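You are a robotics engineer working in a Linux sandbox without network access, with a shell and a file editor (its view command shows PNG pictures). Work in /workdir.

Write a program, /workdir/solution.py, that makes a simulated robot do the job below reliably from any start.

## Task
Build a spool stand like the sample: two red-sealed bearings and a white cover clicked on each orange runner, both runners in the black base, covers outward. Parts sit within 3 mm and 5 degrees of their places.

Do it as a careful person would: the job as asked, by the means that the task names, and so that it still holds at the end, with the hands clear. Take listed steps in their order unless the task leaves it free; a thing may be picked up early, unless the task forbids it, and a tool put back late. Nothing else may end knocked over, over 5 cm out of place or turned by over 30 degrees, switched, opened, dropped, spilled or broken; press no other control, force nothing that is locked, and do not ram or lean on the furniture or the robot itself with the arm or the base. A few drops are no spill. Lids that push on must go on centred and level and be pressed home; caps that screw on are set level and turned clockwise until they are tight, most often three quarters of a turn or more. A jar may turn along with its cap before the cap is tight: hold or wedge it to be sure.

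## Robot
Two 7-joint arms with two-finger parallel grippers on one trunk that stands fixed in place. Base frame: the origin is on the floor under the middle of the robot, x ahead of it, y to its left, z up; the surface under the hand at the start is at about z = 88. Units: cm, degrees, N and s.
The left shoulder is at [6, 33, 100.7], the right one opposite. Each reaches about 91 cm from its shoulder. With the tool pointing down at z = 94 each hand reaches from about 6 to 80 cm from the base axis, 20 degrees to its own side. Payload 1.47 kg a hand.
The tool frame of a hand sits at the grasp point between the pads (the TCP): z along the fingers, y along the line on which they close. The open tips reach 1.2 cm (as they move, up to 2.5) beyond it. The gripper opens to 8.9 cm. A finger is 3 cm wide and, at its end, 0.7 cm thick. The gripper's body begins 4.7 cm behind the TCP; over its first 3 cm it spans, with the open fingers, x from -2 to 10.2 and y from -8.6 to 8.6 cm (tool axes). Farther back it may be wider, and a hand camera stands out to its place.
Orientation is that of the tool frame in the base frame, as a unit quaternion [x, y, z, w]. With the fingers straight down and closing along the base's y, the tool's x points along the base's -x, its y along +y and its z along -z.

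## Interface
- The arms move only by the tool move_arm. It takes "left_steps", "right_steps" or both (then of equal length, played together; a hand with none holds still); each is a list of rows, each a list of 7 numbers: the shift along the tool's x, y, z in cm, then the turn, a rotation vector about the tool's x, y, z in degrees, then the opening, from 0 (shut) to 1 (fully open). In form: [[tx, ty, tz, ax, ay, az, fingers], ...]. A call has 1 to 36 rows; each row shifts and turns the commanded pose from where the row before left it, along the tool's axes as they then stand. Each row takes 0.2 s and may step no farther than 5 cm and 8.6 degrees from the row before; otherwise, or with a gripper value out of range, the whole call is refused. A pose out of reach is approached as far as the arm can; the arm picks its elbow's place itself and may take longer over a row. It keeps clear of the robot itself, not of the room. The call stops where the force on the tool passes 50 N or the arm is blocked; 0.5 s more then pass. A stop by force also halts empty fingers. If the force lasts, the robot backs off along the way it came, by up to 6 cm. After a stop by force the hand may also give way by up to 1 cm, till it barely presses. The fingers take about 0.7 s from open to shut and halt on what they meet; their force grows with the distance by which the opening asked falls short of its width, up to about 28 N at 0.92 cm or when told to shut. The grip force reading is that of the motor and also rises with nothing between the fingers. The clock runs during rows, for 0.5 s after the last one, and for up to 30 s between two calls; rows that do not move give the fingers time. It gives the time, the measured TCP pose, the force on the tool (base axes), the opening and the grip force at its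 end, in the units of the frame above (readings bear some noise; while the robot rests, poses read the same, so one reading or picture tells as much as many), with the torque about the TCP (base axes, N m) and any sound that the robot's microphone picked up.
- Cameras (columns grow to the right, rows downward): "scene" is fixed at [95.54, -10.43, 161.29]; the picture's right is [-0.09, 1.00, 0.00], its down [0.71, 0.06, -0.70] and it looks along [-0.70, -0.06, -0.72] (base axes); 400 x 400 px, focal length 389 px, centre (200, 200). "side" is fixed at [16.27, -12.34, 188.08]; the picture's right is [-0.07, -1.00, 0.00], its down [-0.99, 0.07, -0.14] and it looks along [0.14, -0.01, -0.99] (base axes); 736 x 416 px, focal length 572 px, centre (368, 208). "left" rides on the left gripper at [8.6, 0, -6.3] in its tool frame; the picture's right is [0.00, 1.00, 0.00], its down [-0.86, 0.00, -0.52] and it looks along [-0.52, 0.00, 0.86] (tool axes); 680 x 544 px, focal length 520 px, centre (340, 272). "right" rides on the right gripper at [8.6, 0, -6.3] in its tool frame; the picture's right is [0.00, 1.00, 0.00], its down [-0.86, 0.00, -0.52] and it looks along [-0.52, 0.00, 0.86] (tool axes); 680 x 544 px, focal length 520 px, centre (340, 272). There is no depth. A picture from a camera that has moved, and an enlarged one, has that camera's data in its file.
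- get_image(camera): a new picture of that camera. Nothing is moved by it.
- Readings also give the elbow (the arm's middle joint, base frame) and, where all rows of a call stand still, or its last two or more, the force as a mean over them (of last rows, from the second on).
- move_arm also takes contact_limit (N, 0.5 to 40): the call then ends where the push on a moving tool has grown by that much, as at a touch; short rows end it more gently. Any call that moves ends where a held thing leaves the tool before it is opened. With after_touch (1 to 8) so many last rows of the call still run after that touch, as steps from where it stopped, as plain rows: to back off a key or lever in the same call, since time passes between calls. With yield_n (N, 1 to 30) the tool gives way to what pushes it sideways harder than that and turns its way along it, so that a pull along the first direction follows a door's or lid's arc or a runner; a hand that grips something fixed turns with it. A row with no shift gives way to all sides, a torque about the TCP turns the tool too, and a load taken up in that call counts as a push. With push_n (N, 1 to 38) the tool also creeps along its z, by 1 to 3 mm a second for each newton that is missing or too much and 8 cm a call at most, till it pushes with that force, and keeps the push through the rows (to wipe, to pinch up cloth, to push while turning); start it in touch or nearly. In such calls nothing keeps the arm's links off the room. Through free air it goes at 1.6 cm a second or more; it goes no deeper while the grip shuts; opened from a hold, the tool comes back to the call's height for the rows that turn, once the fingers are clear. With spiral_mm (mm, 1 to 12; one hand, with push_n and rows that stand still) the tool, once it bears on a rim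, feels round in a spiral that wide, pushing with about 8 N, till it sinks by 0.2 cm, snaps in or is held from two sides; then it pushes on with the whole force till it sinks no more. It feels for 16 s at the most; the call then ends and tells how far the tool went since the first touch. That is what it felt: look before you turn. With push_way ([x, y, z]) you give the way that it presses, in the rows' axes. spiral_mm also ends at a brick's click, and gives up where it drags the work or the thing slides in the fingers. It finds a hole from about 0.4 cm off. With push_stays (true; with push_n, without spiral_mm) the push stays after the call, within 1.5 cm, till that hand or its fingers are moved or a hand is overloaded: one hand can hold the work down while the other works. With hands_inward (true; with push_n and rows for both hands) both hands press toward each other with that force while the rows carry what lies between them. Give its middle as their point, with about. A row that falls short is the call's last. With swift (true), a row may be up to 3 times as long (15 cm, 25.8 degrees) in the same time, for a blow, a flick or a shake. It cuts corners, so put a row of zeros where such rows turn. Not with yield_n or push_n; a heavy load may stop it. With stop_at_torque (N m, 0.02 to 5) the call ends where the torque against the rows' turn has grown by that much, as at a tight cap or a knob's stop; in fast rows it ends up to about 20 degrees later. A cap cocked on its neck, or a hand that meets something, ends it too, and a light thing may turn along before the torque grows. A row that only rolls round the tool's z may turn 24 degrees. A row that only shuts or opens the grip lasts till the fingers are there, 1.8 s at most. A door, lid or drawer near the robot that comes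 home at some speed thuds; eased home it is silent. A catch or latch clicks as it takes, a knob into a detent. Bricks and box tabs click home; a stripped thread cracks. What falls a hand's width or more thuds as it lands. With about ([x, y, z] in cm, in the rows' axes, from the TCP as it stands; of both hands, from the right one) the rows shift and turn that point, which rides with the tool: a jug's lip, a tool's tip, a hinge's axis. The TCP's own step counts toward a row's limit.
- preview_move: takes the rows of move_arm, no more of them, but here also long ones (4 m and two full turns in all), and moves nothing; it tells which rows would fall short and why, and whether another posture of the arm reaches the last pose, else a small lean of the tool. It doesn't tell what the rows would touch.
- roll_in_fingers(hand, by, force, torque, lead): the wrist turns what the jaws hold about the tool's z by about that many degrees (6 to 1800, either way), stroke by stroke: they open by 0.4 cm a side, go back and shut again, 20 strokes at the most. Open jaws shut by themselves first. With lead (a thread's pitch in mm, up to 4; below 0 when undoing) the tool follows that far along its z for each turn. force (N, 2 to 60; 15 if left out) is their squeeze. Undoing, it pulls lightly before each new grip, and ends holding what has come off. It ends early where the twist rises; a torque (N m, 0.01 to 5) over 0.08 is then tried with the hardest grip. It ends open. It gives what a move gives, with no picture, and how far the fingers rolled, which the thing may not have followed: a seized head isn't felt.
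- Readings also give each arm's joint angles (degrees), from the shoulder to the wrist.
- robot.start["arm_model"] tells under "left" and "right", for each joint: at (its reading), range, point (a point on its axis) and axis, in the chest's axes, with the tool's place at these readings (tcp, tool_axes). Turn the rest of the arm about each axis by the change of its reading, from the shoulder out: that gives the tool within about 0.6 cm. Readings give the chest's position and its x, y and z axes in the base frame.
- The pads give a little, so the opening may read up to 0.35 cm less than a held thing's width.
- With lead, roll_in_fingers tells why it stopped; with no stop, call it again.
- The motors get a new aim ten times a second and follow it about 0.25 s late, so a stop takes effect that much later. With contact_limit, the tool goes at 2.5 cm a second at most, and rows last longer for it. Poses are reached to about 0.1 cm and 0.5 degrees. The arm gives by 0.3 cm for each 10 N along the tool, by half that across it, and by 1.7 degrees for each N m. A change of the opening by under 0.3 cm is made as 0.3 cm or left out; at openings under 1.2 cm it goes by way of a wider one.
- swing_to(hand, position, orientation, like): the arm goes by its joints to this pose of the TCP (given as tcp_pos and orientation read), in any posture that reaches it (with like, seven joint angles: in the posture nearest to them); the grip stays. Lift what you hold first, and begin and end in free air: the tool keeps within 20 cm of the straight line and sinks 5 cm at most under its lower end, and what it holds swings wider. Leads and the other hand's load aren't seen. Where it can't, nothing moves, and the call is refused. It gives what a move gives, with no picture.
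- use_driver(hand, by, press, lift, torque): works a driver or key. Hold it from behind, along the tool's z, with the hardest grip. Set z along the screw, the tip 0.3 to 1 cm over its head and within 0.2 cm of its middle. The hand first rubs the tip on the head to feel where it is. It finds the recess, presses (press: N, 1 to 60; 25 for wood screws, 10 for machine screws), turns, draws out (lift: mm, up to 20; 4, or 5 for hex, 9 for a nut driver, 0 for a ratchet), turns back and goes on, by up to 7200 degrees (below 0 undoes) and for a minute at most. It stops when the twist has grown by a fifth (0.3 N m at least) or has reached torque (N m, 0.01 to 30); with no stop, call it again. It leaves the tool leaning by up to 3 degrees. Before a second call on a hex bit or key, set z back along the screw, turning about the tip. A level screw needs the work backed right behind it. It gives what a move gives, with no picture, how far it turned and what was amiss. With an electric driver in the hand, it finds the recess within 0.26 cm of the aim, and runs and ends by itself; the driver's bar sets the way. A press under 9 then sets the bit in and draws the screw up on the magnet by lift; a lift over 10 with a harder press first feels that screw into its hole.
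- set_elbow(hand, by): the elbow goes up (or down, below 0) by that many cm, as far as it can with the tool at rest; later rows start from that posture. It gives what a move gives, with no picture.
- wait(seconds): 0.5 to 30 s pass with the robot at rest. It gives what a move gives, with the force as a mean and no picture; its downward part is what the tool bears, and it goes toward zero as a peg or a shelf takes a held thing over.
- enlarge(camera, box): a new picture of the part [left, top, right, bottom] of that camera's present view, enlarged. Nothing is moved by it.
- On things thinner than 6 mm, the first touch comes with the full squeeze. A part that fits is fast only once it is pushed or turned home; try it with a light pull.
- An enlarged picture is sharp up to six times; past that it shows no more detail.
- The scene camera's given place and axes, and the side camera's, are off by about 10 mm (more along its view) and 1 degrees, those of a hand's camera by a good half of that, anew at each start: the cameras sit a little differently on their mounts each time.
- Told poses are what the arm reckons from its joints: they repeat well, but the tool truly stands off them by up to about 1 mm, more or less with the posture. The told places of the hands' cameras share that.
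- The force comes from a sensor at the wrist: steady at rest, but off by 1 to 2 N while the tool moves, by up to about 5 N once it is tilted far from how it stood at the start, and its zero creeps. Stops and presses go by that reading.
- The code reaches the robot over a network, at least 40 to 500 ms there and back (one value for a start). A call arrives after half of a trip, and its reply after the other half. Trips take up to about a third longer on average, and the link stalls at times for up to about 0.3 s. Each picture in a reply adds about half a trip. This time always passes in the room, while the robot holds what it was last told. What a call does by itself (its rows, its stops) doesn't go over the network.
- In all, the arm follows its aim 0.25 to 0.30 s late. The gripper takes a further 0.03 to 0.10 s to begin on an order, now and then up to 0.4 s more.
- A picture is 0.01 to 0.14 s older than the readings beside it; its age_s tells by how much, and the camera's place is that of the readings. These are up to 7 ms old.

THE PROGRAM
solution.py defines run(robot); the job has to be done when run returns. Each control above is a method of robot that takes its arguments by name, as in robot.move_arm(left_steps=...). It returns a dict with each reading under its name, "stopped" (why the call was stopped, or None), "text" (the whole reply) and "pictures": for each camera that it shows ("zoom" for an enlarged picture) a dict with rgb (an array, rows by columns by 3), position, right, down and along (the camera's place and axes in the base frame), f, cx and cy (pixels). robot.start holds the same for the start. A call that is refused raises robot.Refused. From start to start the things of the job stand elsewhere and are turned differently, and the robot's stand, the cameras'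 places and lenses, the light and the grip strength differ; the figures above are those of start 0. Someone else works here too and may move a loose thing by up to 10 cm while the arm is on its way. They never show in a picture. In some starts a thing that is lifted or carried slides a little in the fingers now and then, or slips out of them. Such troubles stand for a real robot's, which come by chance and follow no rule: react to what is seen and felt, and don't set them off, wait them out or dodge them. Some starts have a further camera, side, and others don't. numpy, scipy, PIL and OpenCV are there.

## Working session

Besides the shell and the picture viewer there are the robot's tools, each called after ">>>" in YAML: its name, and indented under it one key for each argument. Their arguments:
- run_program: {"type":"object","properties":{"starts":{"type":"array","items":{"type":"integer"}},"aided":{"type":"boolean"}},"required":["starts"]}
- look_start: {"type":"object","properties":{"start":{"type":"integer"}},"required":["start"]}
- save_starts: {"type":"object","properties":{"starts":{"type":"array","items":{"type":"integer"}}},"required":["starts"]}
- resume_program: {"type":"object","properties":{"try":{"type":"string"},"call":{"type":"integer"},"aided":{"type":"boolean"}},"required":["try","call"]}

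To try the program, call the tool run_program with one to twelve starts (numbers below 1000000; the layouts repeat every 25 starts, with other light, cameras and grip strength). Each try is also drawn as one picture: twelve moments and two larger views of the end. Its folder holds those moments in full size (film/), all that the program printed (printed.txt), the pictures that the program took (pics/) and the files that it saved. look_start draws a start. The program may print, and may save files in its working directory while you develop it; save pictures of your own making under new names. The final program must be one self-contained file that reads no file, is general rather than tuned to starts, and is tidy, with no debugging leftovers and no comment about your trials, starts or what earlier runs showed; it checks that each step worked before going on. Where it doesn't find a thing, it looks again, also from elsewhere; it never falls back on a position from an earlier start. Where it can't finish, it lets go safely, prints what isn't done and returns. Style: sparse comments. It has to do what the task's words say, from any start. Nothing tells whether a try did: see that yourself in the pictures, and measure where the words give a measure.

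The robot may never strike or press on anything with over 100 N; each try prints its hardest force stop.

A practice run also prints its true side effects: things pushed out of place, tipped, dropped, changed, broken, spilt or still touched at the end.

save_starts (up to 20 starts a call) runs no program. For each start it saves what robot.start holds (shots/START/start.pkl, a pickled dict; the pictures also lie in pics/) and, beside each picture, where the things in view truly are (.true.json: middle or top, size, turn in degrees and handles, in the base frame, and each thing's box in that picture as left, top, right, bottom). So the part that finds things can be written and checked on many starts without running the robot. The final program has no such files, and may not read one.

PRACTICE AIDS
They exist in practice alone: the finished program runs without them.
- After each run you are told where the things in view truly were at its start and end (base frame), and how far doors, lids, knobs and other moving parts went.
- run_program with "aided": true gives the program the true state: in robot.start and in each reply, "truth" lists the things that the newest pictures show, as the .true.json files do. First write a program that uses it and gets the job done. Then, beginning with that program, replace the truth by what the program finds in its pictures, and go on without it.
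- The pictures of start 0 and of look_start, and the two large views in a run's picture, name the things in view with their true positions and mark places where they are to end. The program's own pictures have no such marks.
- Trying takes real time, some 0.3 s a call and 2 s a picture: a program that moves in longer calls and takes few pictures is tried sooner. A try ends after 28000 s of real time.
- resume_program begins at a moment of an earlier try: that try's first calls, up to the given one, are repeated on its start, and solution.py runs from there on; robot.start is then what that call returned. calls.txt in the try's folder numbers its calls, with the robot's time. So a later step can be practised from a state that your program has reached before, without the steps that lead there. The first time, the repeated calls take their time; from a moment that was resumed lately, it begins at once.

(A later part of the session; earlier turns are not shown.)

```bash
cd /workdir && cat src/e_job.py
```

```text
# ---------------------------------------------------------------- the job

NEEDED = {'runner': 2, 'cover': 2, 'bearing': 4, 'base': 1}
CAMERA = np.array([8.6, 0.0, -6.3])
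CAMERA_LEAN = 31.0
CRUISE = 16.0
IN_HAND = (0.5, 0.1, 0.3, 1, 6, 1)
LOOSELY_IN_HAND = (0.5, 0.2, 0.4, 6, 8, 3)
UNCALIBRATED = (3, 3, 1, 1, 1, 30)
BLOCKED = 10.0


class Workshop:
    """Looking, travelling, picking up and putting down."""

    def __init__(self, robot):
        self.link = Link(robot)
        self.arms = [Arm(self.link, side) for side in ('left', 'right')]
        self.parts, self.floor, self.reserved = [], Floorplan(), []
        self.surveys = [(arm, robot.start['pictures'][arm.side], arm.fingers) for arm in self.arms]

    def other(self, arm):
        return self.arms[arm is self.arms[0]]

    def nearest_arm(self, part):
        return min(self.arms, key=lambda arm: norm(part.centre - arm.chain.shoulder))

    def all(self, kind):
        return [part for part in self.parts if part.kind == kind]

    def relief(self, *without, extra=()):
        return Relief(self.floor, [p.shape.at(p.pose) for p in self.parts if p not in without] + list(extra))

    # -- travelling

    def parking(self, arm):
        return shift(30, arm.chain.shoulder[1] + 2 * arm.sign, TABLE + 26) @ turn(z=180) @ DOWN

    def parked(self, arm):
        return norm((self.parking(arm) - arm.aim)[:3, 3]) < 2

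    def park(self, arm):
        if not self.parked(arm):
            self.travel(arm, self.parking(arm), alone=False)

    def travel(self, arm, goal, alone=True, settle=0):
        """Up, across and down to the goal, no higher than what stands in the way demands."""
        if alone:
            self.park(self.other(arm))
        first, last = self.route(arm, goal, (6, 8, 10, 13, CRUISE))
        near = norm((goal - arm.aim)[:3, 3]) < 4 and norm(rotvec(inv(arm.aim) @ goal)) < 15
        awkward = not near and arm.chain.prospect(arm.joints, self.legs(arm, first, last, goal))[0] > 0
        if awkward:
            first, last = self.route(arm, goal, (13, CRUISE))
        if norm(first - arm.aim) > 0.2:
            arm.move(first)
        if awkward:
            self.cross_in_stages(arm, last, goal)
        if norm(last - goal) < 0.7:
            return arm.move(goal, settle=settle)
        arm.move(last)
        arm.approach(goal, settle=settle)

    def cross_in_stages(self, arm, last, goal):
        """Changes the arm's posture as often on the way as it takes to keep the elbow in."""
        for _ in range(8):
            way, crossing = self.legs(arm, arm.aim, last, goal), arm.way_to(last, 4)
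            arm.prepare_for(way)
            cost, easy = arm.chain.prospect(arm.joints, way)
            if not cost or len(crossing) <= 2:
                return
            stage = crossing[np.clip(easy - 2, 2, len(crossing) - 1)]
            arm.move(stage if arm.keeps_in(stage) else last @ turn(z=-lean_and_roll(inv(arm.aim) @ last)[1]))

    def route(self, arm, goal, heights):
        """The two ends of the lowest free crossing."""
        if self.floor.edge is None:
            return arm.aim, goal
        relief = self.relief(arm.load)
        carried = apply(arm.hold, arm.load.shape.points) if arm.load else np.zeros((0, 3))
        for height in heights:
            first, last = (self.lifted(arm, pose, TABLE + height) for pose in (arm.aim, goal))
            if relief.passable(arm.way_to(last, 2, first), arm.opening, carried):
                break
        return first, last

    def legs(self, arm, first, last, goal):
        """The way to the goal, and on down to the work that usually follows."""
        work = raised(goal, -min(goal[2, 3] - TABLE - 3, 9) * (goal[2, 3] < TABLE + CRUISE))
        return arm.way_to(last, 4, first) + straight_way(last, work, 4)[1:]

    def lifted(self, arm, pose, height):
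        """The pose at no less than this height, drawn in where the arm would not reach it."""
        pose = raised(pose, max(height - pose[2, 3], 0))
        inward = (arm.chain.shoulder - pose[:3, 3])[:2]
        while not arm.reaches(pose, 0.8) and norm((arm.chain.shoulder - pose[:3, 3])[:2]) > 20:
            pose = shift(*(0.5 * inward / norm(inward))) @ pose
        return pose

    def effort(self, arm, tool, opening, relief, approach=4.0):
        """The cost of working at this pose: strain of the arm and nearness to other things."""
        above = tool @ shift(z=-approach)
        if not (arm.reaches(tool) and arm.reaches(above)):
            return np.inf
        crowding = max(relief.crowding(tool, opening), relief.crowding(above, opening))
        return crowding + arm.chain.strain(tool) + arm.wariness(tool)

    # -- looking

    def view(self, arm, box=None, of_load=False):
        if box is None:
            picture = self.link('get_image', camera=arm.side)['pictures'][arm.side]
        else:
            picture = self.link('enlarge', camera=arm.side, box=box)['pictures']['zoom']
        blockers = arm.fingers + self.other(arm).fingers
        if arm.load and not of_load:
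            blockers += arm.load.shape.at(arm.pose @ arm.hold).plain()
        view = View(picture, arm.correction, blockers, arm.wood)
        arm.wood[2] = view.wood[2]
        return view

    def box_around(self, arm, point):
        camera, half = Camera(arm.lens, arm.pose @ arm.mount @ arm.correction, arm.fingers), np.array([125, 100])
        middle = np.clip(camera.project(point), half, camera.size - half)
        return [int(side) for side in (*(middle - half), *(middle + half))]

    def overhead(self, x, y, lean=0):
        """The hand's pose that has its camera high over this place, looking down."""
        return shift(x, y, TABLE + 42) @ turn(y=-lean - CAMERA_LEAN) @ turn(z=180) @ DOWN @ shift(*-CAMERA)

    def survey(self, arm, places):
        for x, y, lean in places:
            self.travel(arm, self.lifted(arm, self.overhead(x, y, lean), 0), settle=2)
            self.surveys.append((arm, self.view(arm).picture, arm.fingers))

    def take_stock(self, calibrated=False):
        """Finds the parts, and the room between them, in the survey pictures."""
        self.floor, sightings = Floorplan(), []
        for arm in self.arms:
            arm.wood = wood_tone(picture for owner, picture, _ in self.surveys if owner is arm)
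        for arm, picture, fingers in self.surveys:
            view = View(picture, arm.correction, fingers, arm.wood)
            fits = detect_loose(view, arm.table, ON_TABLE if calibrated else UNCALIBRATED)
            self.floor.carve(view, [fit.shape.at(fit.pose) for _, fit in fits], arm.table)
            sightings += [(fit.score * np.sqrt(fit.count), Part(kind, self.resting(fit.pose))) for kind, fit in fits]
        self.parts = []
        for _, part in sorted(sightings, key=lambda sighting: -sighting[0]):
            fresh = all(norm(part.centre - known.centre) > (2.1 if 'bearing' in (part.kind, known.kind) else 3.5)
                        for known in self.parts)
            if fresh and (not calibrated or len(self.all(part.kind)) < NEEDED[part.kind]):
                self.parts.append(part)
        return len(self.parts) == sum(NEEDED.values())

    def resting(self, pose):
        return shift(*pose[:2, 3], TABLE) @ turn(z=heading(pose[:3, 0]))

    def explore(self):
        self.take_stock()
        edge, self.floor.edge = self.floor.edge or 35.0, None
        self.park(self.arms[0])
        for arm, y in zip(self.arms[::-1], (-25, 10)):
            self.survey(arm, [(max(edge + 11, 36), y, 0), (min(edge + 26, 70), y, 0)])
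        self.take_stock()
        for arm in self.arms:
            self.calibrate(arm)
        for ahead, lean in ((8, 0), (22, 15), (15, -10)):
            if self.take_stock(calibrated=True):
                return
            for arm, ys in zip(self.arms, ((24, 0), (-12, -34))):
                self.survey(arm, [(max(self.floor.edge + ahead, 36), y, lean) for y in ys])
        if not self.take_stock(calibrated=True):
            raise Trouble('not all parts were found')

    def feel_table(self, arm, near):
        relief = self.relief()
        spots = [near[:2] + step for step in itertools.product(range(-15, 16, 3), repeat=2)]
        tools = [(0.1 * norm(spot - near[:2]) + max(5 - relief.room(spot), 0),
                  shift(*spot, TABLE + tip_reach(1.5)) @ turn(z=heading(spot - arm.chain.shoulder[:2]) + 180) @ DOWN)
                 for spot in spots]
        tool, _ = cheapest((cost, lambda tool=tool: self.effort(arm, tool, 1.5, relief), tool) for cost, tool in tools)
        arm.set_opening(1.5)
        self.travel(arm, raised(tool, 1.2))
        if arm.move(raised(tool, -1.2), pace=0.1, touch=3)['stopped']:
            arm.table = arm.pose[2, 3] - tip_reach(arm.opening) + 0.03 * arm.read('wrist_force')[2]
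        arm.back_off(4)
        arm.set_opening(FULL_OPENING)

    def calibrate(self, arm):
        """Works out how the hand's camera sits on its mount, by circling a part."""
        middle = np.array([self.floor.edge + 12, 12 * arm.sign - 4])
        targets = sorted(self.all('runner') + self.all('cover'), key=lambda part: norm(part.centre[:2] - middle))
        self.feel_table(arm, middle)
        for target in targets[:3]:
            outward, views = heading(target.centre - arm.chain.shoulder), []
            for yaw, height, offset in ((-125, 13, (2, 2)), (-60, 16, (1, -3)), (0, 11.5, (2, 0)),
                                        (60, 13, (4, 2)), (125, 16, (3, -2))):
                tool = shift(*target.centre[:2], TABLE + height) @ turn(z=outward + 180 + yaw) @ DOWN
                self.travel(arm, self.lifted(arm, tool @ shift(*-np.array(offset)), 0), settle=3)
                views.append(self.view(arm))
            if self.solve_camera(arm, views):
                return
        raise Trouble(f'the {arm.side} camera could not be calibrated')

    def solve_camera(self, arm, views):
        correction = np.eye(4)
        for freedom, scatter, unused in ((UNCALIBRATED, 4.0, 'bearing'), ((1, 1, 0.2, 0.2, 0.2, 10), 1.5, None)):
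            fits = []
            for view in views:
                view.pose = view.told @ correction
                fits += [fit for kind, fit in detect_loose(view, arm.table, freedom) if kind != unused]
            groups = [group for group in grouped(fits, scatter) if len(group) > 1]
            if max(map(len, groups), default=0) < 3:
                return False
            correction, miss = camera_correction(groups, arm.table)
        arm.correction = correction
        return miss < 1.8 and max(map(len, groups)) >= 4

    def neighbours(self, part, load):
        return [other for other in self.parts
                if other not in (part, load) and not other.lost and norm(other.centre - part.centre) < 45]

    def risk_of_drop(self, arm, tool, relief):
        """A cost on holding the load near the table's edge or over other things."""
        if not arm.load:
            return 0
        centre = apply(tool @ arm.hold, arm.load.shape.centre)
        return np.clip(self.floor.edge + 6 - centre[0], 0, 4.5) ** 2 / 3 + max(4 - relief.room(centre), 0) / 4

    def look_pose(self, arm, tool, part):
        """A pose, turned like `tool`, from which the part is seen past the fingers and what they hold."""
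        relief, shape = self.relief(arm.load), part.shape
        hand = finger_shape(arm.opening)
        if arm.load:
            hand += arm.load.shape.at(arm.hold)
        near = [other.shape.at(other.pose) for other in self.neighbours(part, arm.load)
                if norm(other.centre - part.centre) < 10]
        wide = arm.load is not None and arm.load.kind != 'bearing'
        aside = (8.5 if part.kind == 'base' else 7.0) if wide else 0
        depth = 13.0 if part.kind == 'base' else 7.5 if part.kind == 'bearing' and not arm.load else 11.0
        ahead = -1.5 if wide else 1.2
        centred = frame(tool[:3, :3], part.centre)

        def rest(pose):
            hidden = 1 - Camera(arm.lens, pose @ arm.mount, sum(near, hand.at(pose))).share_seen(shape, part.pose)
            return (self.effort(arm, pose, arm.opening, relief, 0) + self.risk_of_drop(arm, pose, relief)
                    + 10 * hidden + 8 * ramp(hidden, 0.3, 0.5))

        sideways = (-aside, aside, 2 - aside, aside - 2) if wide else (0, -3, 3)
        options = [(abs(x) / 2 + (z - depth) / 3 + abs(abs(y) - aside) / 2, centred @ shift(-ahead - x, -y, -z))
                   for x in (0, -2, 2, 4) for y in sideways for z in (depth, depth + 3)]
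        pose, _ = cheapest((first, functools.partial(rest, pose), pose) for first, pose in options)
        return self.lifted(arm, options[0][1], 0) if pose is None else pose

    def sight(self, arm, view, part):
        """Updates the part's pose from the picture; False if it is not in it."""
        freedom, others = ANYHOW if part.fallen else ON_TABLE, self.neighbours(part, arm.load)
        fits = []
        if not part.lost:
            near = [other.shape.at(other.pose).plain() for other in others if norm(other.centre - part.centre) < 10]
            fits = [self.refit(view.behind(near), part, freedom, arm.table)]
        if not (fits and fits[0].convincing(0.5) and shows_right_face(view, part, fits[0].pose)):
            known = [piece.shape.at(pose) for other in others for piece, pose in other.pieces
                     if set(piece.colours) & set(part.colours)]
            fits = [fit for rest in part.rests for fit in detect(view, part, arm.table, freedom, rest, known)
                    if self.may_be(part, fit.pose, others) and shows_right_face(view, part, fit.pose)]
        if fits:
            best = max(fits, key=lambda fit: fit.score - abs(part.shape.lowest(fit.pose) - arm.table) / 30)
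            part.pose, part.lost = best.pose, False
        return bool(fits)

    def refit(self, view, part, freedom, table):
        """In doubt the part is taken to lie flat on the table, unless another pose fits clearly better."""
        def fitted(guess, limits):
            first = best_fit(view, part.shape, [guess], limits, search=part.search)
            return restarted(first, part.search / 2, limits, np.eye(3), part.search / 5)

        fit = fitted(part.pose, part.limited(freedom))
        if fit.pose[2, 2] < 0.9 or (fit.score > 0.8 and not part.fallen):
            return fit
        flat = fitted(part.shape.laid(fit.pose, table), part.limited(FLUSH))
        as_good = flat.merit() > (0.95 if part.fallen else 1) * fit.merit() and flat.count > 0.8 * fit.count
        return flat if as_good else fit

    def may_be(self, part, pose, others):
        """Rules out the sample, and other parts of the same kind."""
        centre = apply(pose, SHAPES[part.kind].centre)
        twins = [apply(place, SHAPES[part.kind].centre)
                 for other in others for piece, place in other.pieces if piece.kind == part.kind]
        return self.floor.height(centre) < 3 and all(norm(centre - twin) > 1.5 for twin in twins)

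    def inspect(self, arm, tool, part):
        """Measures the part from close by; returns the picture, or None if the part had moved."""
        before = part.pose
        self.travel(arm, self.look_pose(arm, tool, part), settle=2)
        view = self.view(arm)
        if not self.sight(arm, view, part):
            part.fallen |= part.elusive
            part.lost = part.elusive = True
            self.search(arm, part)
            return None
        part.elusive = False
        if part.fallen and part.kind == 'cover':
            part.pose = with_true_face(view, part.pose)
        if part.fallen and not part.askew:
            part.settle(arm.table)
            if not part.fallen:
                self.sight(arm, view, part)
        moved = inv(before) @ part.pose
        return view if norm(moved[:3, 3]) < 1.5 and (part.kind == 'bearing' or norm(rotvec(moved)) < 10) else None

    def views_around(self, arm, part):
        x, y = part.centre[:2]
        for dx, dy, lean in ((0, 0, 0), (-6, 10, 0), (6, -10, 0), (-8, 0, 20), (8, 14, 0), (-10, -14, 0)):
            place = np.clip(x + dx, 34, self.floor.edge + 32), np.clip(y + dy, -34, 34)
            self.travel(arm, self.lifted(arm, raised(self.overhead(*place, lean), -6), 0), settle=2)
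            yield self.view(arm)

    def search(self, arm, part):
        if not any(self.sight(arm, view, part) for view in self.views_around(arm, part)):
            part.fallen = True
            raise Trouble(f'a {part.kind} cannot be found')

    def measure_hold(self, arm):
        """Measures where the held part sits in the fingers."""
        part = arm.load
        small = part.kind == 'bearing'
        tool = arm.pose
        guess = tool @ arm.hold
        view = self.view(arm, self.box_around(arm, part.centre) if small else None, of_load=True)
        freedom = part.limited(LOOSELY_IN_HAND if part.fallen else IN_HAND)
        fit = max((best_fit(view, part.shape, [guess], freedom, tool[:3, :3], search)
                   for search in (0.15 if small else 0.4, 0)), key=Fit.merit)
        if fit.score < 0.7:
            guesses = [tool @ shift(x, 0, z) @ arm.hold for x in (-0.8, -0.4, 0, 0.4, 0.8) for z in (0, 0.4)]
            wider = best_fit(view, part.shape, guesses, 2 * freedom, tool[:3, :3], 0.25 if small else 0.8)
            fit = max(fit, wider, key=Fit.merit)
        if fit.score < 0.45:
            raise Trouble(f'the {part.kind} cannot be made out in the fingers')
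        arm.hold, part.pose = inv(tool) @ fit.pose, fit.pose

    # -- picking up and putting down

    def pick(self, arm, part, grip):
        arm.set_opening(max(grip.opening, 0 if part.kind == 'bearing' else 6))
        if not self.inspect(arm, part.pose @ grip.tool, part):
            raise Trouble(f'a {part.kind} has moved')
        arm.set_opening(grip.opening)
        tool = part.pose @ grip.tool
        try:
            arm.move(tool @ shift(z=-5))
            arm.approach(tool, settle=1)
            arm.take(part, inv(grip.tool), grip.width)
        except Hindered:
            part.lost = True
            raise
        arm.move(self.lifted(arm, arm.aim, arm.aim[2, 3] + 2.5), pace=1.2)

    def put_down(self, arm, pose, measured=True):
        part = arm.load
        self.travel(arm, raised(pose, 2.5) @ inv(arm.hold), settle=2)
        if measured:
            self.measure_hold(arm)
            arm.move(raised(pose, 1.2) @ inv(arm.hold))
        arm.move(raised(pose, -0.4) @ inv(arm.hold), pace=0.2, touch=3)
        arm.release()
        part.pose, part.fallen = pose, False
        arm.back_off(4)

    def put_aside(self, arm):
        """Lays what the hand holds on the nearest free spot."""
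        part = arm.load
        roll = min((0, 180, 50, -50), key=lambda roll: (turn(x=roll) @ inv(arm.hold))[2, 2])
        part.pose = part.shape.laid(part.pose, arm.table, roll)
        relief = self.relief(part, extra=self.reserved)

        def effort(pose):
            room = relief.room(apply(pose, part.shape.points)).min()
            return self.effort(arm, pose @ inv(arm.hold), arm.opening + 1, relief) + max(3.5 - room, 0)

        options = [(norm((pose - part.pose)[:3, 3]) / 10 + max(self.floor.edge + 10 - pose[0, 3], 0) / 3, pose)
                   for pose in relief.free_poses(part, 2.5 if roll % 180 else 1.5, range(0, 360, 45))]
        pose, _ = cheapest((cost, lambda pose=pose: effort(pose), pose) for cost, pose in options)
        if pose is None:
            raise Trouble(f'there is no room for the {part.kind}')
        self.put_down(arm, pose, measured=False)
        part.lost = part.fallen = True

    def retreat(self, far):
        """Takes the hands up from whatever they were at; if `far`, empty ones start afresh from their parking."""
        for arm in self.arms:
            with contextlib.suppress(Trouble):
                arm.check_load()
                if arm.pose[2, 3] < TABLE + 6:
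                    arm.move(self.lifted(arm, arm.aim, TABLE + 7), pace=1.5)
                if far and not arm.load:
                    self.park(arm)

    def let_go(self, arm):
        """Sets down what the hand still holds, on a free spot if possible, and parks."""
        with contextlib.suppress(Trouble):
            if arm.load:
                self.put_aside(arm)
        with contextlib.suppress(Trouble):
            if arm.load:
                arm.move(raised(arm.aim, TABLE - arm.aim[2, 3]), pace=0.4, touch=3)
                arm.release()
                arm.back_off(6)
        with contextlib.suppress(Trouble):
            self.park(arm)

    def takes(self, arm, part, leans=(0,)):
        """The grips with which this hand can take the part, each with its cost, best first."""
        relief = self.relief(part)
        costed = [(grip.cost + self.effort(arm, part.pose @ grip.tool, grip.opening, relief), grip)
                  for grip in grips_for(part, leans)]
        return sorted((take for take in costed if take[0] < BLOCKED), key=lambda take: take[0])

    def any_takes(self, part):
        """Where there seems to be no grip, looks again: the room beside the part may not have been seen yet."""
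        arm = self.nearest_arm(part)
        takes = self.leaning_takes(part)
        if not takes and arm.chain.slack(frame(DOWN[:3, :3], part.centre)) > -5:
            for view in itertools.islice(self.views_around(arm, part), 3):
                if self.sight(arm, view, part):
                    self.floor.carve(view, [p.shape.at(p.pose) for p in self.parts if not p.lost], arm.table)
            takes = self.leaning_takes(part)
        return takes

    def leaning_takes(self, part):
        """Like `takes`, for both hands, leaning the hand as far as is needed to reach the part."""
        found = []
        for arm in self.arms:
            for lean in (0, 12, 22, 32, 42):
                takes = self.takes(arm, part, {lean, -lean})
                found += [(cost, arm, grip) for cost, grip in takes[:4]]
                if takes:
                    break
        return found

    def best_move(self, part, takes, near, suits, enough=np.inf):
        """The best free pose to carry the part to: within reach of the arms in `near`, and as it `suits`."""
        relief = self.relief(part, extra=self.reserved)
        lying = inv(part.pose)

        def estimate(pose):
            centre = apply(pose, SHAPES[part.kind].centre)
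            stretch = sum(max(norm((centre - arm.chain.shoulder)[:2]) - 61, 0) for arm in near)
            to_edge = max(self.floor.edge + 9 - centre[0], 0)
            swing = abs(heading((pose @ lying)[:3, 0]))
            return norm(centre - part.centre) / 25 + swing / 250 + stretch / 4 + to_edge / 8

        def carry(pose):
            return min(((cost + self.effort(arm, pose @ grip.tool, grip.opening, relief), arm, grip)
                        for cost, arm, grip in takes), key=lambda way: way[0])

        def rest(pose):
            cost = suits(pose, relief)
            return cost if cost == np.inf else cost + carry(pose)[0]

        yaws = range(0, 360, 90 if part.kind == 'bearing' else 30)
        pose, cost = cheapest(((estimate(pose), lambda pose=pose: rest(pose), pose)
                               for pose in relief.free_poses(part, 1.5, yaws)), enough) if takes else (None, np.inf)
        return None if pose is None or carry(pose)[0] > BLOCKED + 2 else (*carry(pose)[1:], pose)

    def relocate(self, part, near, suits, enough=np.inf):
        move = self.best_move(part, self.any_takes(part), near, suits, enough)
        if move:
            arm, grip, pose = move
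            self.pick(arm, part, grip)
            self.put_down(arm, pose)
        return bool(move)

    def drag(self, arm, part, way):
        """Slides a part along the table by pressing on it with the shut fingers."""
        relief = self.relief(part)
        top = np.r_[part.centre[:2], apply(part.pose, part.shape.points)[:, 2].max()]
        outward = heading(top - arm.chain.shoulder)
        tips = [shift(*(top + 0.4 * way / norm(way))) @ turn(z=yaw) @ DOWN for yaw in range(0, 360, 15)]
        tips += [shift(*top) @ turn(z=outward + 180) @ DOWN @ turn(y=lean) @ shift(x=1.5) for lean in range(15, 56, 5)]

        def effort(tool):
            return sum(self.effort(arm, pose, 0.0, relief) for pose in (tool, shift(*way) @ tool))

        tools = [tip @ shift(z=-tip_reach(0)) for tip in tips]
        tool, _ = cheapest(((angle_between(tool[:3, 2], -UP) / 4, functools.partial(effort, tool), tool)
                            for tool in tools), 2 * BLOCKED)
        if tool is None or relief.crowding(tool, 0.0) > BLOCKED:
            raise Trouble(f'the {part.kind} is out of reach')
        arm.set_opening(0)
        local = inv(part.pose) @ tool
        if not self.inspect(arm, tool, part):
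            raise Trouble(f'the {part.kind} has moved')
        tool = part.pose @ local
        self.travel(arm, raised(tool, 1.5))
        arm.move(raised(tool, -1.2), pace=0.15, touch=3)
        arm.move(raised(shift(*way), -0.25) @ arm.aim, pace=0.6)
        arm.move(raised(arm.aim, 4))
        part.pose, part.lost = shift(*way) @ part.pose, True

    def slide_free(self, part):
        """Slides a part that is hemmed in to where it has more room; where that did not help, its neighbour."""
        near = self.neighbours(part, None)
        gaps = [cdist(part.outline, other.outline).min() for other in near]
        part.dragged = not part.dragged
        if not part.dragged and min(gaps, default=np.inf) < 2.5:
            part.lost, part = True, near[np.argmin(gaps)]
        arm, relief, outline = self.nearest_arm(part), self.relief(part), part.outline

        def cost(way):
            rooms = relief.room(outline + np.linspace((0, 0), way[:2], 12)[:, None])
            stretch = max(norm((part.centre + way - arm.chain.shoulder)[:2]) - 61, 0)
            return norm(way) / 10 + 30 * np.mean(rooms < 0.2) + max(3 - rooms[-1].min(), 0) + stretch / 4

        ways = level(np.vstack([circle((0, 0), distance, 12) for distance in (3, 6, 10)]), 0)
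        self.drag(arm, part, min(ways, key=cost))
```

```bash
cd /workdir && cat src/f_build.py
```

```text
ENGAGEMENT = {'bearing': PEG_TOP - BEARING_SEAT, 'cover': PEG_TOP - COVER_SEAT, 'runner': TONGUE}
SEATS_FOR = {'bearing': ('axle 1', 'axle 2'), 'cover': ('cover',), 'runner': ('slot 1', 'slot 2'), 'base': ()}
NUDGES = [[(0, 0), *circle((0, 0), radius, 8)[first::2]] for radius, first in ((0.13, 0), (0.2, 1), (0.25, 0))]
SEATED = (0.15, 0.15, 0.15, 1.5, 1.5, 1.5)
EXTRA_CARRY = 3.0
PATIENCE = 50


def seat_tools(seat):
    """Poses of the hand, in the runner's frame, that bring a bearing or the cover to its seat."""
    if seat == 'cover':
        height = COVER_SEAT + FINGER_GAP + tip_reach(WIDTH)
        return [shift(0, WIDTH / 2, height) @ turn(z=flip) @ DOWN for flip in (0, 180)]
    above, side = raised(SEATS[seat], FINGER_GAP + tip_reach(2 * BEARING_RADIUS)), np.sign(SEATS[seat][0, 3])
    return [above @ turn(z=side * slant + flip) @ DOWN for slant in (22, 40) for flip in (0, 180)]


def empty_seats(holder):
    seats = SEATS_FOR['runner'] if holder.kind == 'base' else SEATS_FOR['bearing'] + SEATS_FOR['cover']
    return [seat for seat in seats if seat not in holder.mounted]


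def joints_made(part):
    return part.fastened + sum(1 + joints_made(item) for item in part.mounted.values())


class Builder(Workshop):
    """The steps of the assembly."""

    @property
    def base(self):
        return self.all('base')[0]

    @property
    def taker(self):
        """The hand that sets the runners into the base."""
        return self.nearest_arm(self.base)

    # -- where the work is done

    def seat_effort(self, arm, pose, seat, relief):
        opening = 4.8 if seat == 'cover' else 3.2
        return min(self.effort(arm, pose @ tool, opening, relief) for tool in seat_tools(seat))

    def cover_effort(self, arm, runner, grip):
        return self.effort(arm, runner.pose @ SEATS['cover'] @ grip.tool, grip.opening, self.relief(runner))

    def place_runner(self, runner):
        """Carries a runner to a better spot if that saves trouble later."""
        giver, ends = self.other(self.taker), end_grips(runner)
        stock = {kind: sorted(self.all(kind), key=lambda part: norm(part.centre - runner.centre))
                 for kind in ('bearing', 'cover')}
        hands = {'cover': self.arms}
        for seat in empty_seats(runner):
            item = stock['cover' if seat == 'cover' else 'bearing'].pop(0)
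            hands[seat] = [arm for arm in self.arms if self.takes(arm, item)] or self.arms

        def suits(pose, relief):
            cost = min(EXTRA_CARRY, *(self.effort(giver, pose @ grip.tool, grip.opening, relief) for grip in ends))
            for seat, able in hands.items():
                cost += min(self.seat_effort(arm, pose, seat, relief) + EXTRA_CARRY * (arm not in able)
                            for arm in self.arms)
            return cost

        staying = suits(runner.pose, self.relief(runner))
        points = apply(runner.pose, runner.shape.points)
        if self.reserved and Relief(self.floor, self.reserved).room(points).min() < 0.5:
            staying += 2 * EXTRA_CARRY
        worth_it = staying > (BLOCKED + EXTRA_CARRY if runner.mounted else EXTRA_CARRY)
        return worth_it and self.relocate(runner, self.arms, suits, staying - 1.0)

    def base_effort(self, pose, relief):
        edges = [edge_grip(0, flip) for flip in (0, 180)]
        return max(min(self.effort(self.taker, pose @ SEATS[slot] @ edge, 3.4, relief) for edge in edges)
                   for slot in empty_seats(self.base))

    def base_lanes(self):
        """Ways along which the base could be slid into reach, each with the shape that it would sweep."""
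        base, shoulder = self.base, self.taker.chain.shoulder
        for swerve in (0, -20, 20, -40, 40):
            step = apply(turn(z=heading(shoulder - base.centre) + swerve), (1, 0, 0))
            for distance in range(2, 32):
                if norm((base.centre + distance * step - shoulder)[:2]) < 64:
                    points = apply(base.pose, SHAPES['base'].points)
                    yield distance * step, Shape([('black', np.vstack([points, points + distance * step]))])
                    break

    def place_base(self):
        base = self.base
        if self.relocate(base, [self.taker], self.base_effort, BLOCKED):
            return
        if self.base_effort(base.pose, Relief(self.floor, [])) < np.inf:
            return self.slide_free(base)
        relief = self.relief(base)
        way, _ = max(self.base_lanes(), key=lambda lane: min(relief.room(footprint(lane[1].points, 0.5)).min(), 1.5))
        self.drag(self.taker, base, way)

    def bring_near(self, arm, items, runner):
        """Carries one of the items to where this hand can take it for the runner."""
        def suits(pose, relief):
            return min((self.effort(arm, pose @ grip.tool, grip.opening, relief) for grip in grips), default=np.inf)

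        items = sorted(items, key=lambda item: norm(item.centre - runner.centre))
        for item in items:
            grips = grips_for(item)[::4] if item.kind == 'bearing' else [
                grip for grip in grips_for(item)[:6] if self.cover_effort(arm, runner, grip) < BLOCKED]
            if self.relocate(item, [arm], suits):
                return
        self.slide_free(items[0])

    # -- mounting

    def attach(self, holder, seat, item):
        self.parts.remove(item)
        holder.mounted[seat], item.lost = item, False

    def detach(self, holder, seat):
        item = holder.mounted.pop(seat)
        item.pose = holder.pose @ SEATS[seat]
        item.lost = item.fallen = True
        self.parts.append(item)

    def sits(self, view, holder, seat, item):
        """Whether the picture shows the item on this seat; None where the seat is out of sight."""
        around = Part(holder.kind)
        around.mounted = {name: other for name, other in holder.mounted.items() if name != seat}
        view, place, shape = view.behind([around.shape.at(holder.pose)]), holder.pose @ SEATS[seat], item.shape
        for search in (0.1, 0.25):
            fit = Fit(view, shape, place, item.limited(SEATED), search=search)
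            off = inv(place) @ fit.pose
            if fit.score > 0.45 and norm(apply(off, shape.centre) - shape.centre) < 0.3 and norm(rotvec(off)) < 5:
                return True
        return False if view.share_seen(shape, place) > 0.6 else None

    def confirm(self, arm, holder, seat):
        item = holder.mounted[seat]
        for _ in range(2):
            view = self.inspect(arm, arm.aim, holder)
            if view and self.sits(view, holder, seat, item):
                return
        self.detach(holder, seat)
        raise Trouble(f'a {item.kind} does not sit where it should')

    def aim_at(self, arm, holder, tool):
        """Measures the holder for the hand's pose `tool` in its frame, following it if it has moved."""
        for _ in range(3):
            view = self.inspect(arm, holder.pose @ tool, holder)
            if view:
                break
            if self.effort(arm, holder.pose @ tool, arm.opening + 0.8, self.relief(holder, arm.load)) > BLOCKED:
                raise Trouble(f'the {holder.kind} has moved out of reach')
        else:
            raise Trouble(f'the {holder.kind} cannot be made out')
        self.check_bearings(view, holder)

    def check_bearings(self, view, holder):
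        for seat, item in list(holder.mounted.items()):
            if item.kind == 'bearing' and self.sits(view, holder, seat, item) is False:
                self.detach(holder, seat)
                raise Trouble('a bearing has left its axle')

    def mount(self, arm, holder, seat, spin=0):
        """Lowers the held part onto its seat, and lets go once it is down."""
        part, place = arm.load, SEATS[seat] @ turn(z=spin)
        engagement = ENGAGEMENT[part.kind]

        def tool(above, nudge=(0, 0)):
            return raised(holder.pose @ shift(*nudge) @ place, above) @ inv(arm.hold)

        def feel_in(nudges):
            """The gap that is left once the part has found its way in, or None."""
            for nudge in nudges:
                arm.move_exactly(tool(engagement + 0.2, nudge))
                arm.move(tool(-0.5, nudge), pace=0.15, touch=8)
                gap = (arm.pose - tool(0))[2, 3]
                if self.link.snapped or -0.3 < gap < engagement - 0.27:
                    return gap
                arm.move(raised(arm.aim, 0.5))
                if abs(gap - engagement) > 0.35:
                    break
            return None

        self.link.snapped = False
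        for nudges in NUDGES + NUDGES[:1]:
            self.aim_at(arm, holder, place @ inv(arm.hold))
            self.measure_hold(arm)
            try:
                self.travel(arm, tool(engagement + 0.9), settle=2)
            except Hindered:
                arm.move(self.lifted(arm, arm.aim, arm.aim[2, 3] + 3))
                continue
            self.measure_hold(arm)
            gap = feel_in(nudges)
            if gap is not None:
                break
            arm.move(raised(arm.aim, 2))
        else:
            arm.fail(tool(0), f'cannot get the {part.kind} onto its seat')
        if part.kind == 'runner' or gap > 0.2:
            arm.move(raised(arm.aim, -1.2), pace=0.15, touch=14)
        arm.release(0.7)
        self.attach(holder, seat, part)
        arm.move(self.lifted(arm, arm.aim, arm.aim[2, 3] + 4.5))
        self.confirm(arm, holder, seat)

    def fit_out(self, runner, seat):
        """Puts a bearing or a cover on the runner, or brings one a step nearer to that."""
        relief = self.relief(runner)
        efforts = {arm: self.seat_effort(arm, runner.pose, seat, relief) for arm in self.arms}
        able = [arm for arm in self.arms if efforts[arm] < BLOCKED]
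        if not able:
            return self.slide_free(runner)
        items = self.all('cover' if seat == 'cover' else 'bearing')
        options = []
        for arm, item in itertools.product(able, items):
            way = 0.5 * self.parked(arm) + norm(item.centre - runner.centre) / 30
            for cost, grip in self.takes(arm, item):
                seating = self.cover_effort(arm, runner, grip) if seat == 'cover' else efforts[arm]
                if seating < BLOCKED:
                    options.append((cost + way + seating, arm, item, grip))
        if not options:
            return self.bring_near(min(able, key=efforts.get), items, runner)
        _, arm, item, grip = min(options, key=lambda option: option[0])
        self.pick(arm, item, grip)
        spin, relief = 0, self.relief(runner, item)
        if item.kind == 'bearing':
            tool = min(seat_tools(seat), key=lambda tool: self.effort(arm, runner.pose @ tool, 3.2, relief))
            spin = heading(tool[:3, 0]) - heading(inv(arm.hold)[:3, 0])
        self.mount(arm, runner, seat, spin)

    def click_cover(self, runner):
        """Presses on the cover's rib with the shut fingers until it snaps."""
        relief = self.relief(runner)
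        tools = [shift(0, 2.15, THICKNESS + tip_reach(0)) @ turn(z=yaw) @ DOWN for yaw in (0, 180, 90, -90)]
        arm, tool = min(itertools.product(self.arms, tools), key=lambda way: (
            self.effort(way[0], runner.pose @ way[1], 0.0, relief) + norm(runner.pose @ way[1] - way[0].aim) / 20))
        for pace in (0.15, 0.15, 0.3):
            if self.link.snapped:
                break
            self.aim_at(arm, runner, tool)
            arm.set_opening(0)
            self.travel(arm, raised(runner.pose @ tool, 1.0))
            if arm.move(raised(arm.aim, -1.6), pace=0.15, touch=4)['stopped']:
                arm.press(pace)
            arm.move(raised(runner.pose @ tool, 3))
        if not self.link.snapped:
            self.detach(runner, 'cover')
            self.parts[-1].lost = False
            raise Trouble('a cover does not snap on')
        runner.fastened = True
        self.inspect(arm, arm.aim, runner)

    # -- from hand to hand

    def best_meeting(self, part, arm, grip, edge):
        """A pose of the part in the air, and its cost, for this arm's grip and the other one's grip on the edge.

        The part is rolled so that each hand leans to its own side.
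        """
        relief = self.relief(part)
        edge_up = np.array([0, -arm.sign, 1]) / np.sqrt(2)
        face_up = -np.sign(grip.tool[2, 2]) * np.array([0, arm.sign, 1]) / np.sqrt(2)
        rolled = frame(np.column_stack([np.cross(edge_up, face_up), edge_up, face_up]))

        def rest(pose):
            return (self.effort(arm, pose @ grip.tool, grip.opening, relief)
                    + self.effort(self.other(arm), pose @ edge, 4.5, relief))

        options = []
        for x, y in itertools.product(np.arange(max(self.floor.edge + 10, 42), 64, 4), range(-16, 13, 4)):
            for swing in (0, -25, 25, -45, 45):
                cost = abs(swing) / 60 + abs(y + 2) / 20 + abs(x - 52) / 25 + max(7 - relief.room((x, y)), 0) / 5
                pose = shift(x, y, TABLE + 7.5) @ turn(z=swing) @ rolled
                options.append((cost, functools.partial(rest, pose), pose))
        return cheapest(options, BLOCKED, 120)

    def hand_over(self, giver, taker, meeting, grip, width):
        part = giver.load
        self.measure_hold(giver)
        self.travel(giver, meeting @ inv(giver.hold), settle=2)
        self.measure_hold(giver)
        taker.set_opening(width + 2.0)
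        self.travel(taker, part.pose @ grip @ shift(z=-8), alone=False, settle=2)
        try:
            giver.check_load()
            self.measure_hold(giver)
            fit = best_fit(self.view(taker), part.shape, [part.pose], (0.3, 0.3, 0.3, 0.5, 0.5, 0.5), search=0.5)
            tool = (fit.pose if fit.score > 0.5 else part.pose) @ grip
            taker.move(tool @ shift(z=-4.5))
            taker.approach(tool, settle=1)
            taker.take(part, inv(grip), width)
        except Trouble:
            taker.back_off(8)
            raise
        giver.release(1.6)
        giver.back_off(8)
        self.park(giver)
        taker.check_load()

    def free_ends(self, part, arm):
        """Carries the part to where this hand can take it by either end."""
        ends = end_grips(part)

        def suits(pose, relief):
            efforts = [self.effort(arm, pose @ grip.tool, grip.opening, relief) for grip in ends]
            return max(min(efforts[0::2]), min(efforts[1::2]), min(efforts[:2]), min(efforts[2:]))

        if not self.relocate(part, [arm], suits):
            self.slide_free(part)

    def stand_up(self, runner):
        """Passes a finished runner to the hand that sets it upright into the base."""
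        base, taker = self.base, self.taker
        giver = self.other(taker)
        if self.base_effort(base.pose, self.relief(base)) > 2 * EXTRA_CARRY:
            return self.place_base()
        options = []
        for grip, slot, flip in itertools.product(end_grips(runner), empty_seats(base), (0, 180)):
            edge = edge_grip(-0.7 * np.sign(grip.tool[0, 3]), flip)
            cost = (self.effort(giver, runner.pose @ grip.tool, grip.opening, self.relief(runner))
                    + self.effort(taker, base.pose @ SEATS[slot] @ edge, 3.4, self.relief(runner, base)))
            meeting, more = self.best_meeting(runner, giver, grip, edge) if cost < BLOCKED else (None, 0)
            if meeting is not None:
                options.append((cost + more, grip, slot, edge, meeting))
        if not options:
            return self.free_ends(runner, giver)
        _, grip, slot, edge, meeting = min(options, key=lambda option: option[0])
        self.pick(giver, runner, grip)
        self.hand_over(giver, taker, meeting, edge, THICKNESS)
        self.mount(taker, base, slot)

    def turn_over(self, part):
        """Passes a part that lies face down to the other hand, which lays it down on its other face."""
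        options = []
        for arm, grip, flip in itertools.product(self.arms, end_grips(part), (0, 180)):
            edge = edge_grip(-0.7 * np.sign(grip.tool[0, 3]), flip, PLATE)
            cost = self.effort(arm, part.pose @ grip.tool, grip.opening, self.relief(part))
            meeting, more = self.best_meeting(part, arm, grip, edge) if cost < BLOCKED else (None, 0)
            if meeting is not None:
                options.append((cost + more, arm, grip, edge, meeting))
        if not options:
            return self.free_ends(part, self.nearest_arm(part))
        _, arm, grip, edge, meeting = min(options, key=lambda option: option[0])
        self.pick(arm, part, grip)
        self.hand_over(arm, self.other(arm), meeting, edge, PLATE)
        self.put_aside(self.other(arm))

    # -- setbacks

    def found_seated(self, arm, tool, part):
        """Looks whether a dropped part has fallen onto a seat beneath it."""
        for holder in self.all('base' if part.kind == 'runner' else 'runner'):
            seats = [seat for seat in SEATS_FOR[part.kind] if seat in empty_seats(holder)
                     and norm((apply(holder.pose @ SEATS[seat], SHAPES[part.kind].centre) - part.centre)[:2]) < 3]
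            if holder.lost or not seats:
                continue
            self.travel(arm, self.look_pose(arm, tool, holder), settle=2)
            view = self.view(arm)
            for seat in seats:
                loaded = copy.copy(holder)
                loaded.mounted = {**holder.mounted, seat: part}
                fit = best_fit(view, loaded.shape, [holder.pose], FLUSH, search=0.5)
                loaded.pose = fit.pose if fit.score > 0.6 else holder.pose
                if self.sits(view, loaded, seat, part):
                    holder.pose = loaded.pose
                    self.attach(holder, seat, part)
                    return True
            self.sight(arm, view, part)
        return False

    def find(self, part):
        """Looks for a part that is not where it was: on the seats near by, then on the table."""
        arm = self.nearest_arm(part)
        arm.set_opening(FULL_OPENING)
        tool = turn(z=heading(part.centre - arm.chain.shoulder) + 180) @ DOWN
        if part.fallen and self.found_seated(arm, tool, part):
            return
        try:
            if part.lost:
                self.search(arm, part)
        except Trouble:
            if part.mounted and not part.fastened:
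                self.detach(part, list(part.mounted)[-1])
            raise
        for yaw in (0, 60, -60) if part.fallen else ():
            view = self.inspect(arm, turn(z=yaw) @ tool, part)
            if view:
                if part.pose[2, 2] > 0 and not part.fastened:
                    self.check_bearings(view, part)
                return

    def straighten(self, part):
        takes = self.any_takes(part)
        if not takes:
            return self.slide_free(part)
        _, arm, grip = min(takes, key=lambda take: take[0])
        self.pick(arm, part, grip)
        self.put_aside(arm)

    # -- the whole

    def next_step(self):
        for arm in self.arms:
            if arm.load:
                return self.put_aside(arm)
        for part in reversed(self.parts):
            if part.askew and not part.lost:
                return self.straighten(part)
        for part in reversed(self.parts):
            if part.lost:
                return self.find(part)
        for part in self.parts:
            if part.pose[2, 2] < 0 and not part.fastened:
                return self.turn_over(part)
        runners = sorted(self.all('runner'), key=lambda runner: (-len(runner.mounted), runner.centre[0]))
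        for runner in runners:
            if not runner.fastened:
                if not self.place_runner(runner):
                    seats = empty_seats(runner)
                    self.fit_out(runner, seats[0]) if seats else self.click_cover(runner)
                return
        self.reserved = []
        self.stand_up(runners[0])

    def build(self):
        self.explore()
        if self.base_effort(self.base.pose, self.relief(self.base)) == np.inf:
            self.reserved = [swept for _, swept in self.base_lanes()][:1]
        most = idle = 0
        while self.all('runner'):
            try:
                self.next_step()
            except Trouble as trouble:
                print(f'Setback: {trouble}.')
                idle += 2
                self.retreat(far=idle > 8)
            made = sum(map(joints_made, self.parts))
            most, idle = max(most, made), 0 if made > most else idle + 1
            if idle > PATIENCE:
                raise Trouble('the work no longer gets on')

    def left_undone(self):
        if len(self.parts) + sum(map(joints_made, self.parts)) < sum(NEEDED.values()):
            return 'nothing has been assembled'
        loose = [f'{len(self.all(kind))} {kind}(s) not mounted' for kind in ENGAGEMENT if self.all(kind)]
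        return ', '.join(loose + ['a cover not clicked on' for runner in self.all('runner')
                                  if 'cover' in runner.mounted and not runner.fastened])


def run(robot):
    builder = Builder(robot)
    try:
        builder.build()
    except Trouble as trouble:
        print(f'Not finished, as {trouble}: {builder.left_undone()}.')
    finally:
        for arm in sorted(builder.arms, key=lambda arm: arm.load is not None):
            builder.let_go(arm)
```

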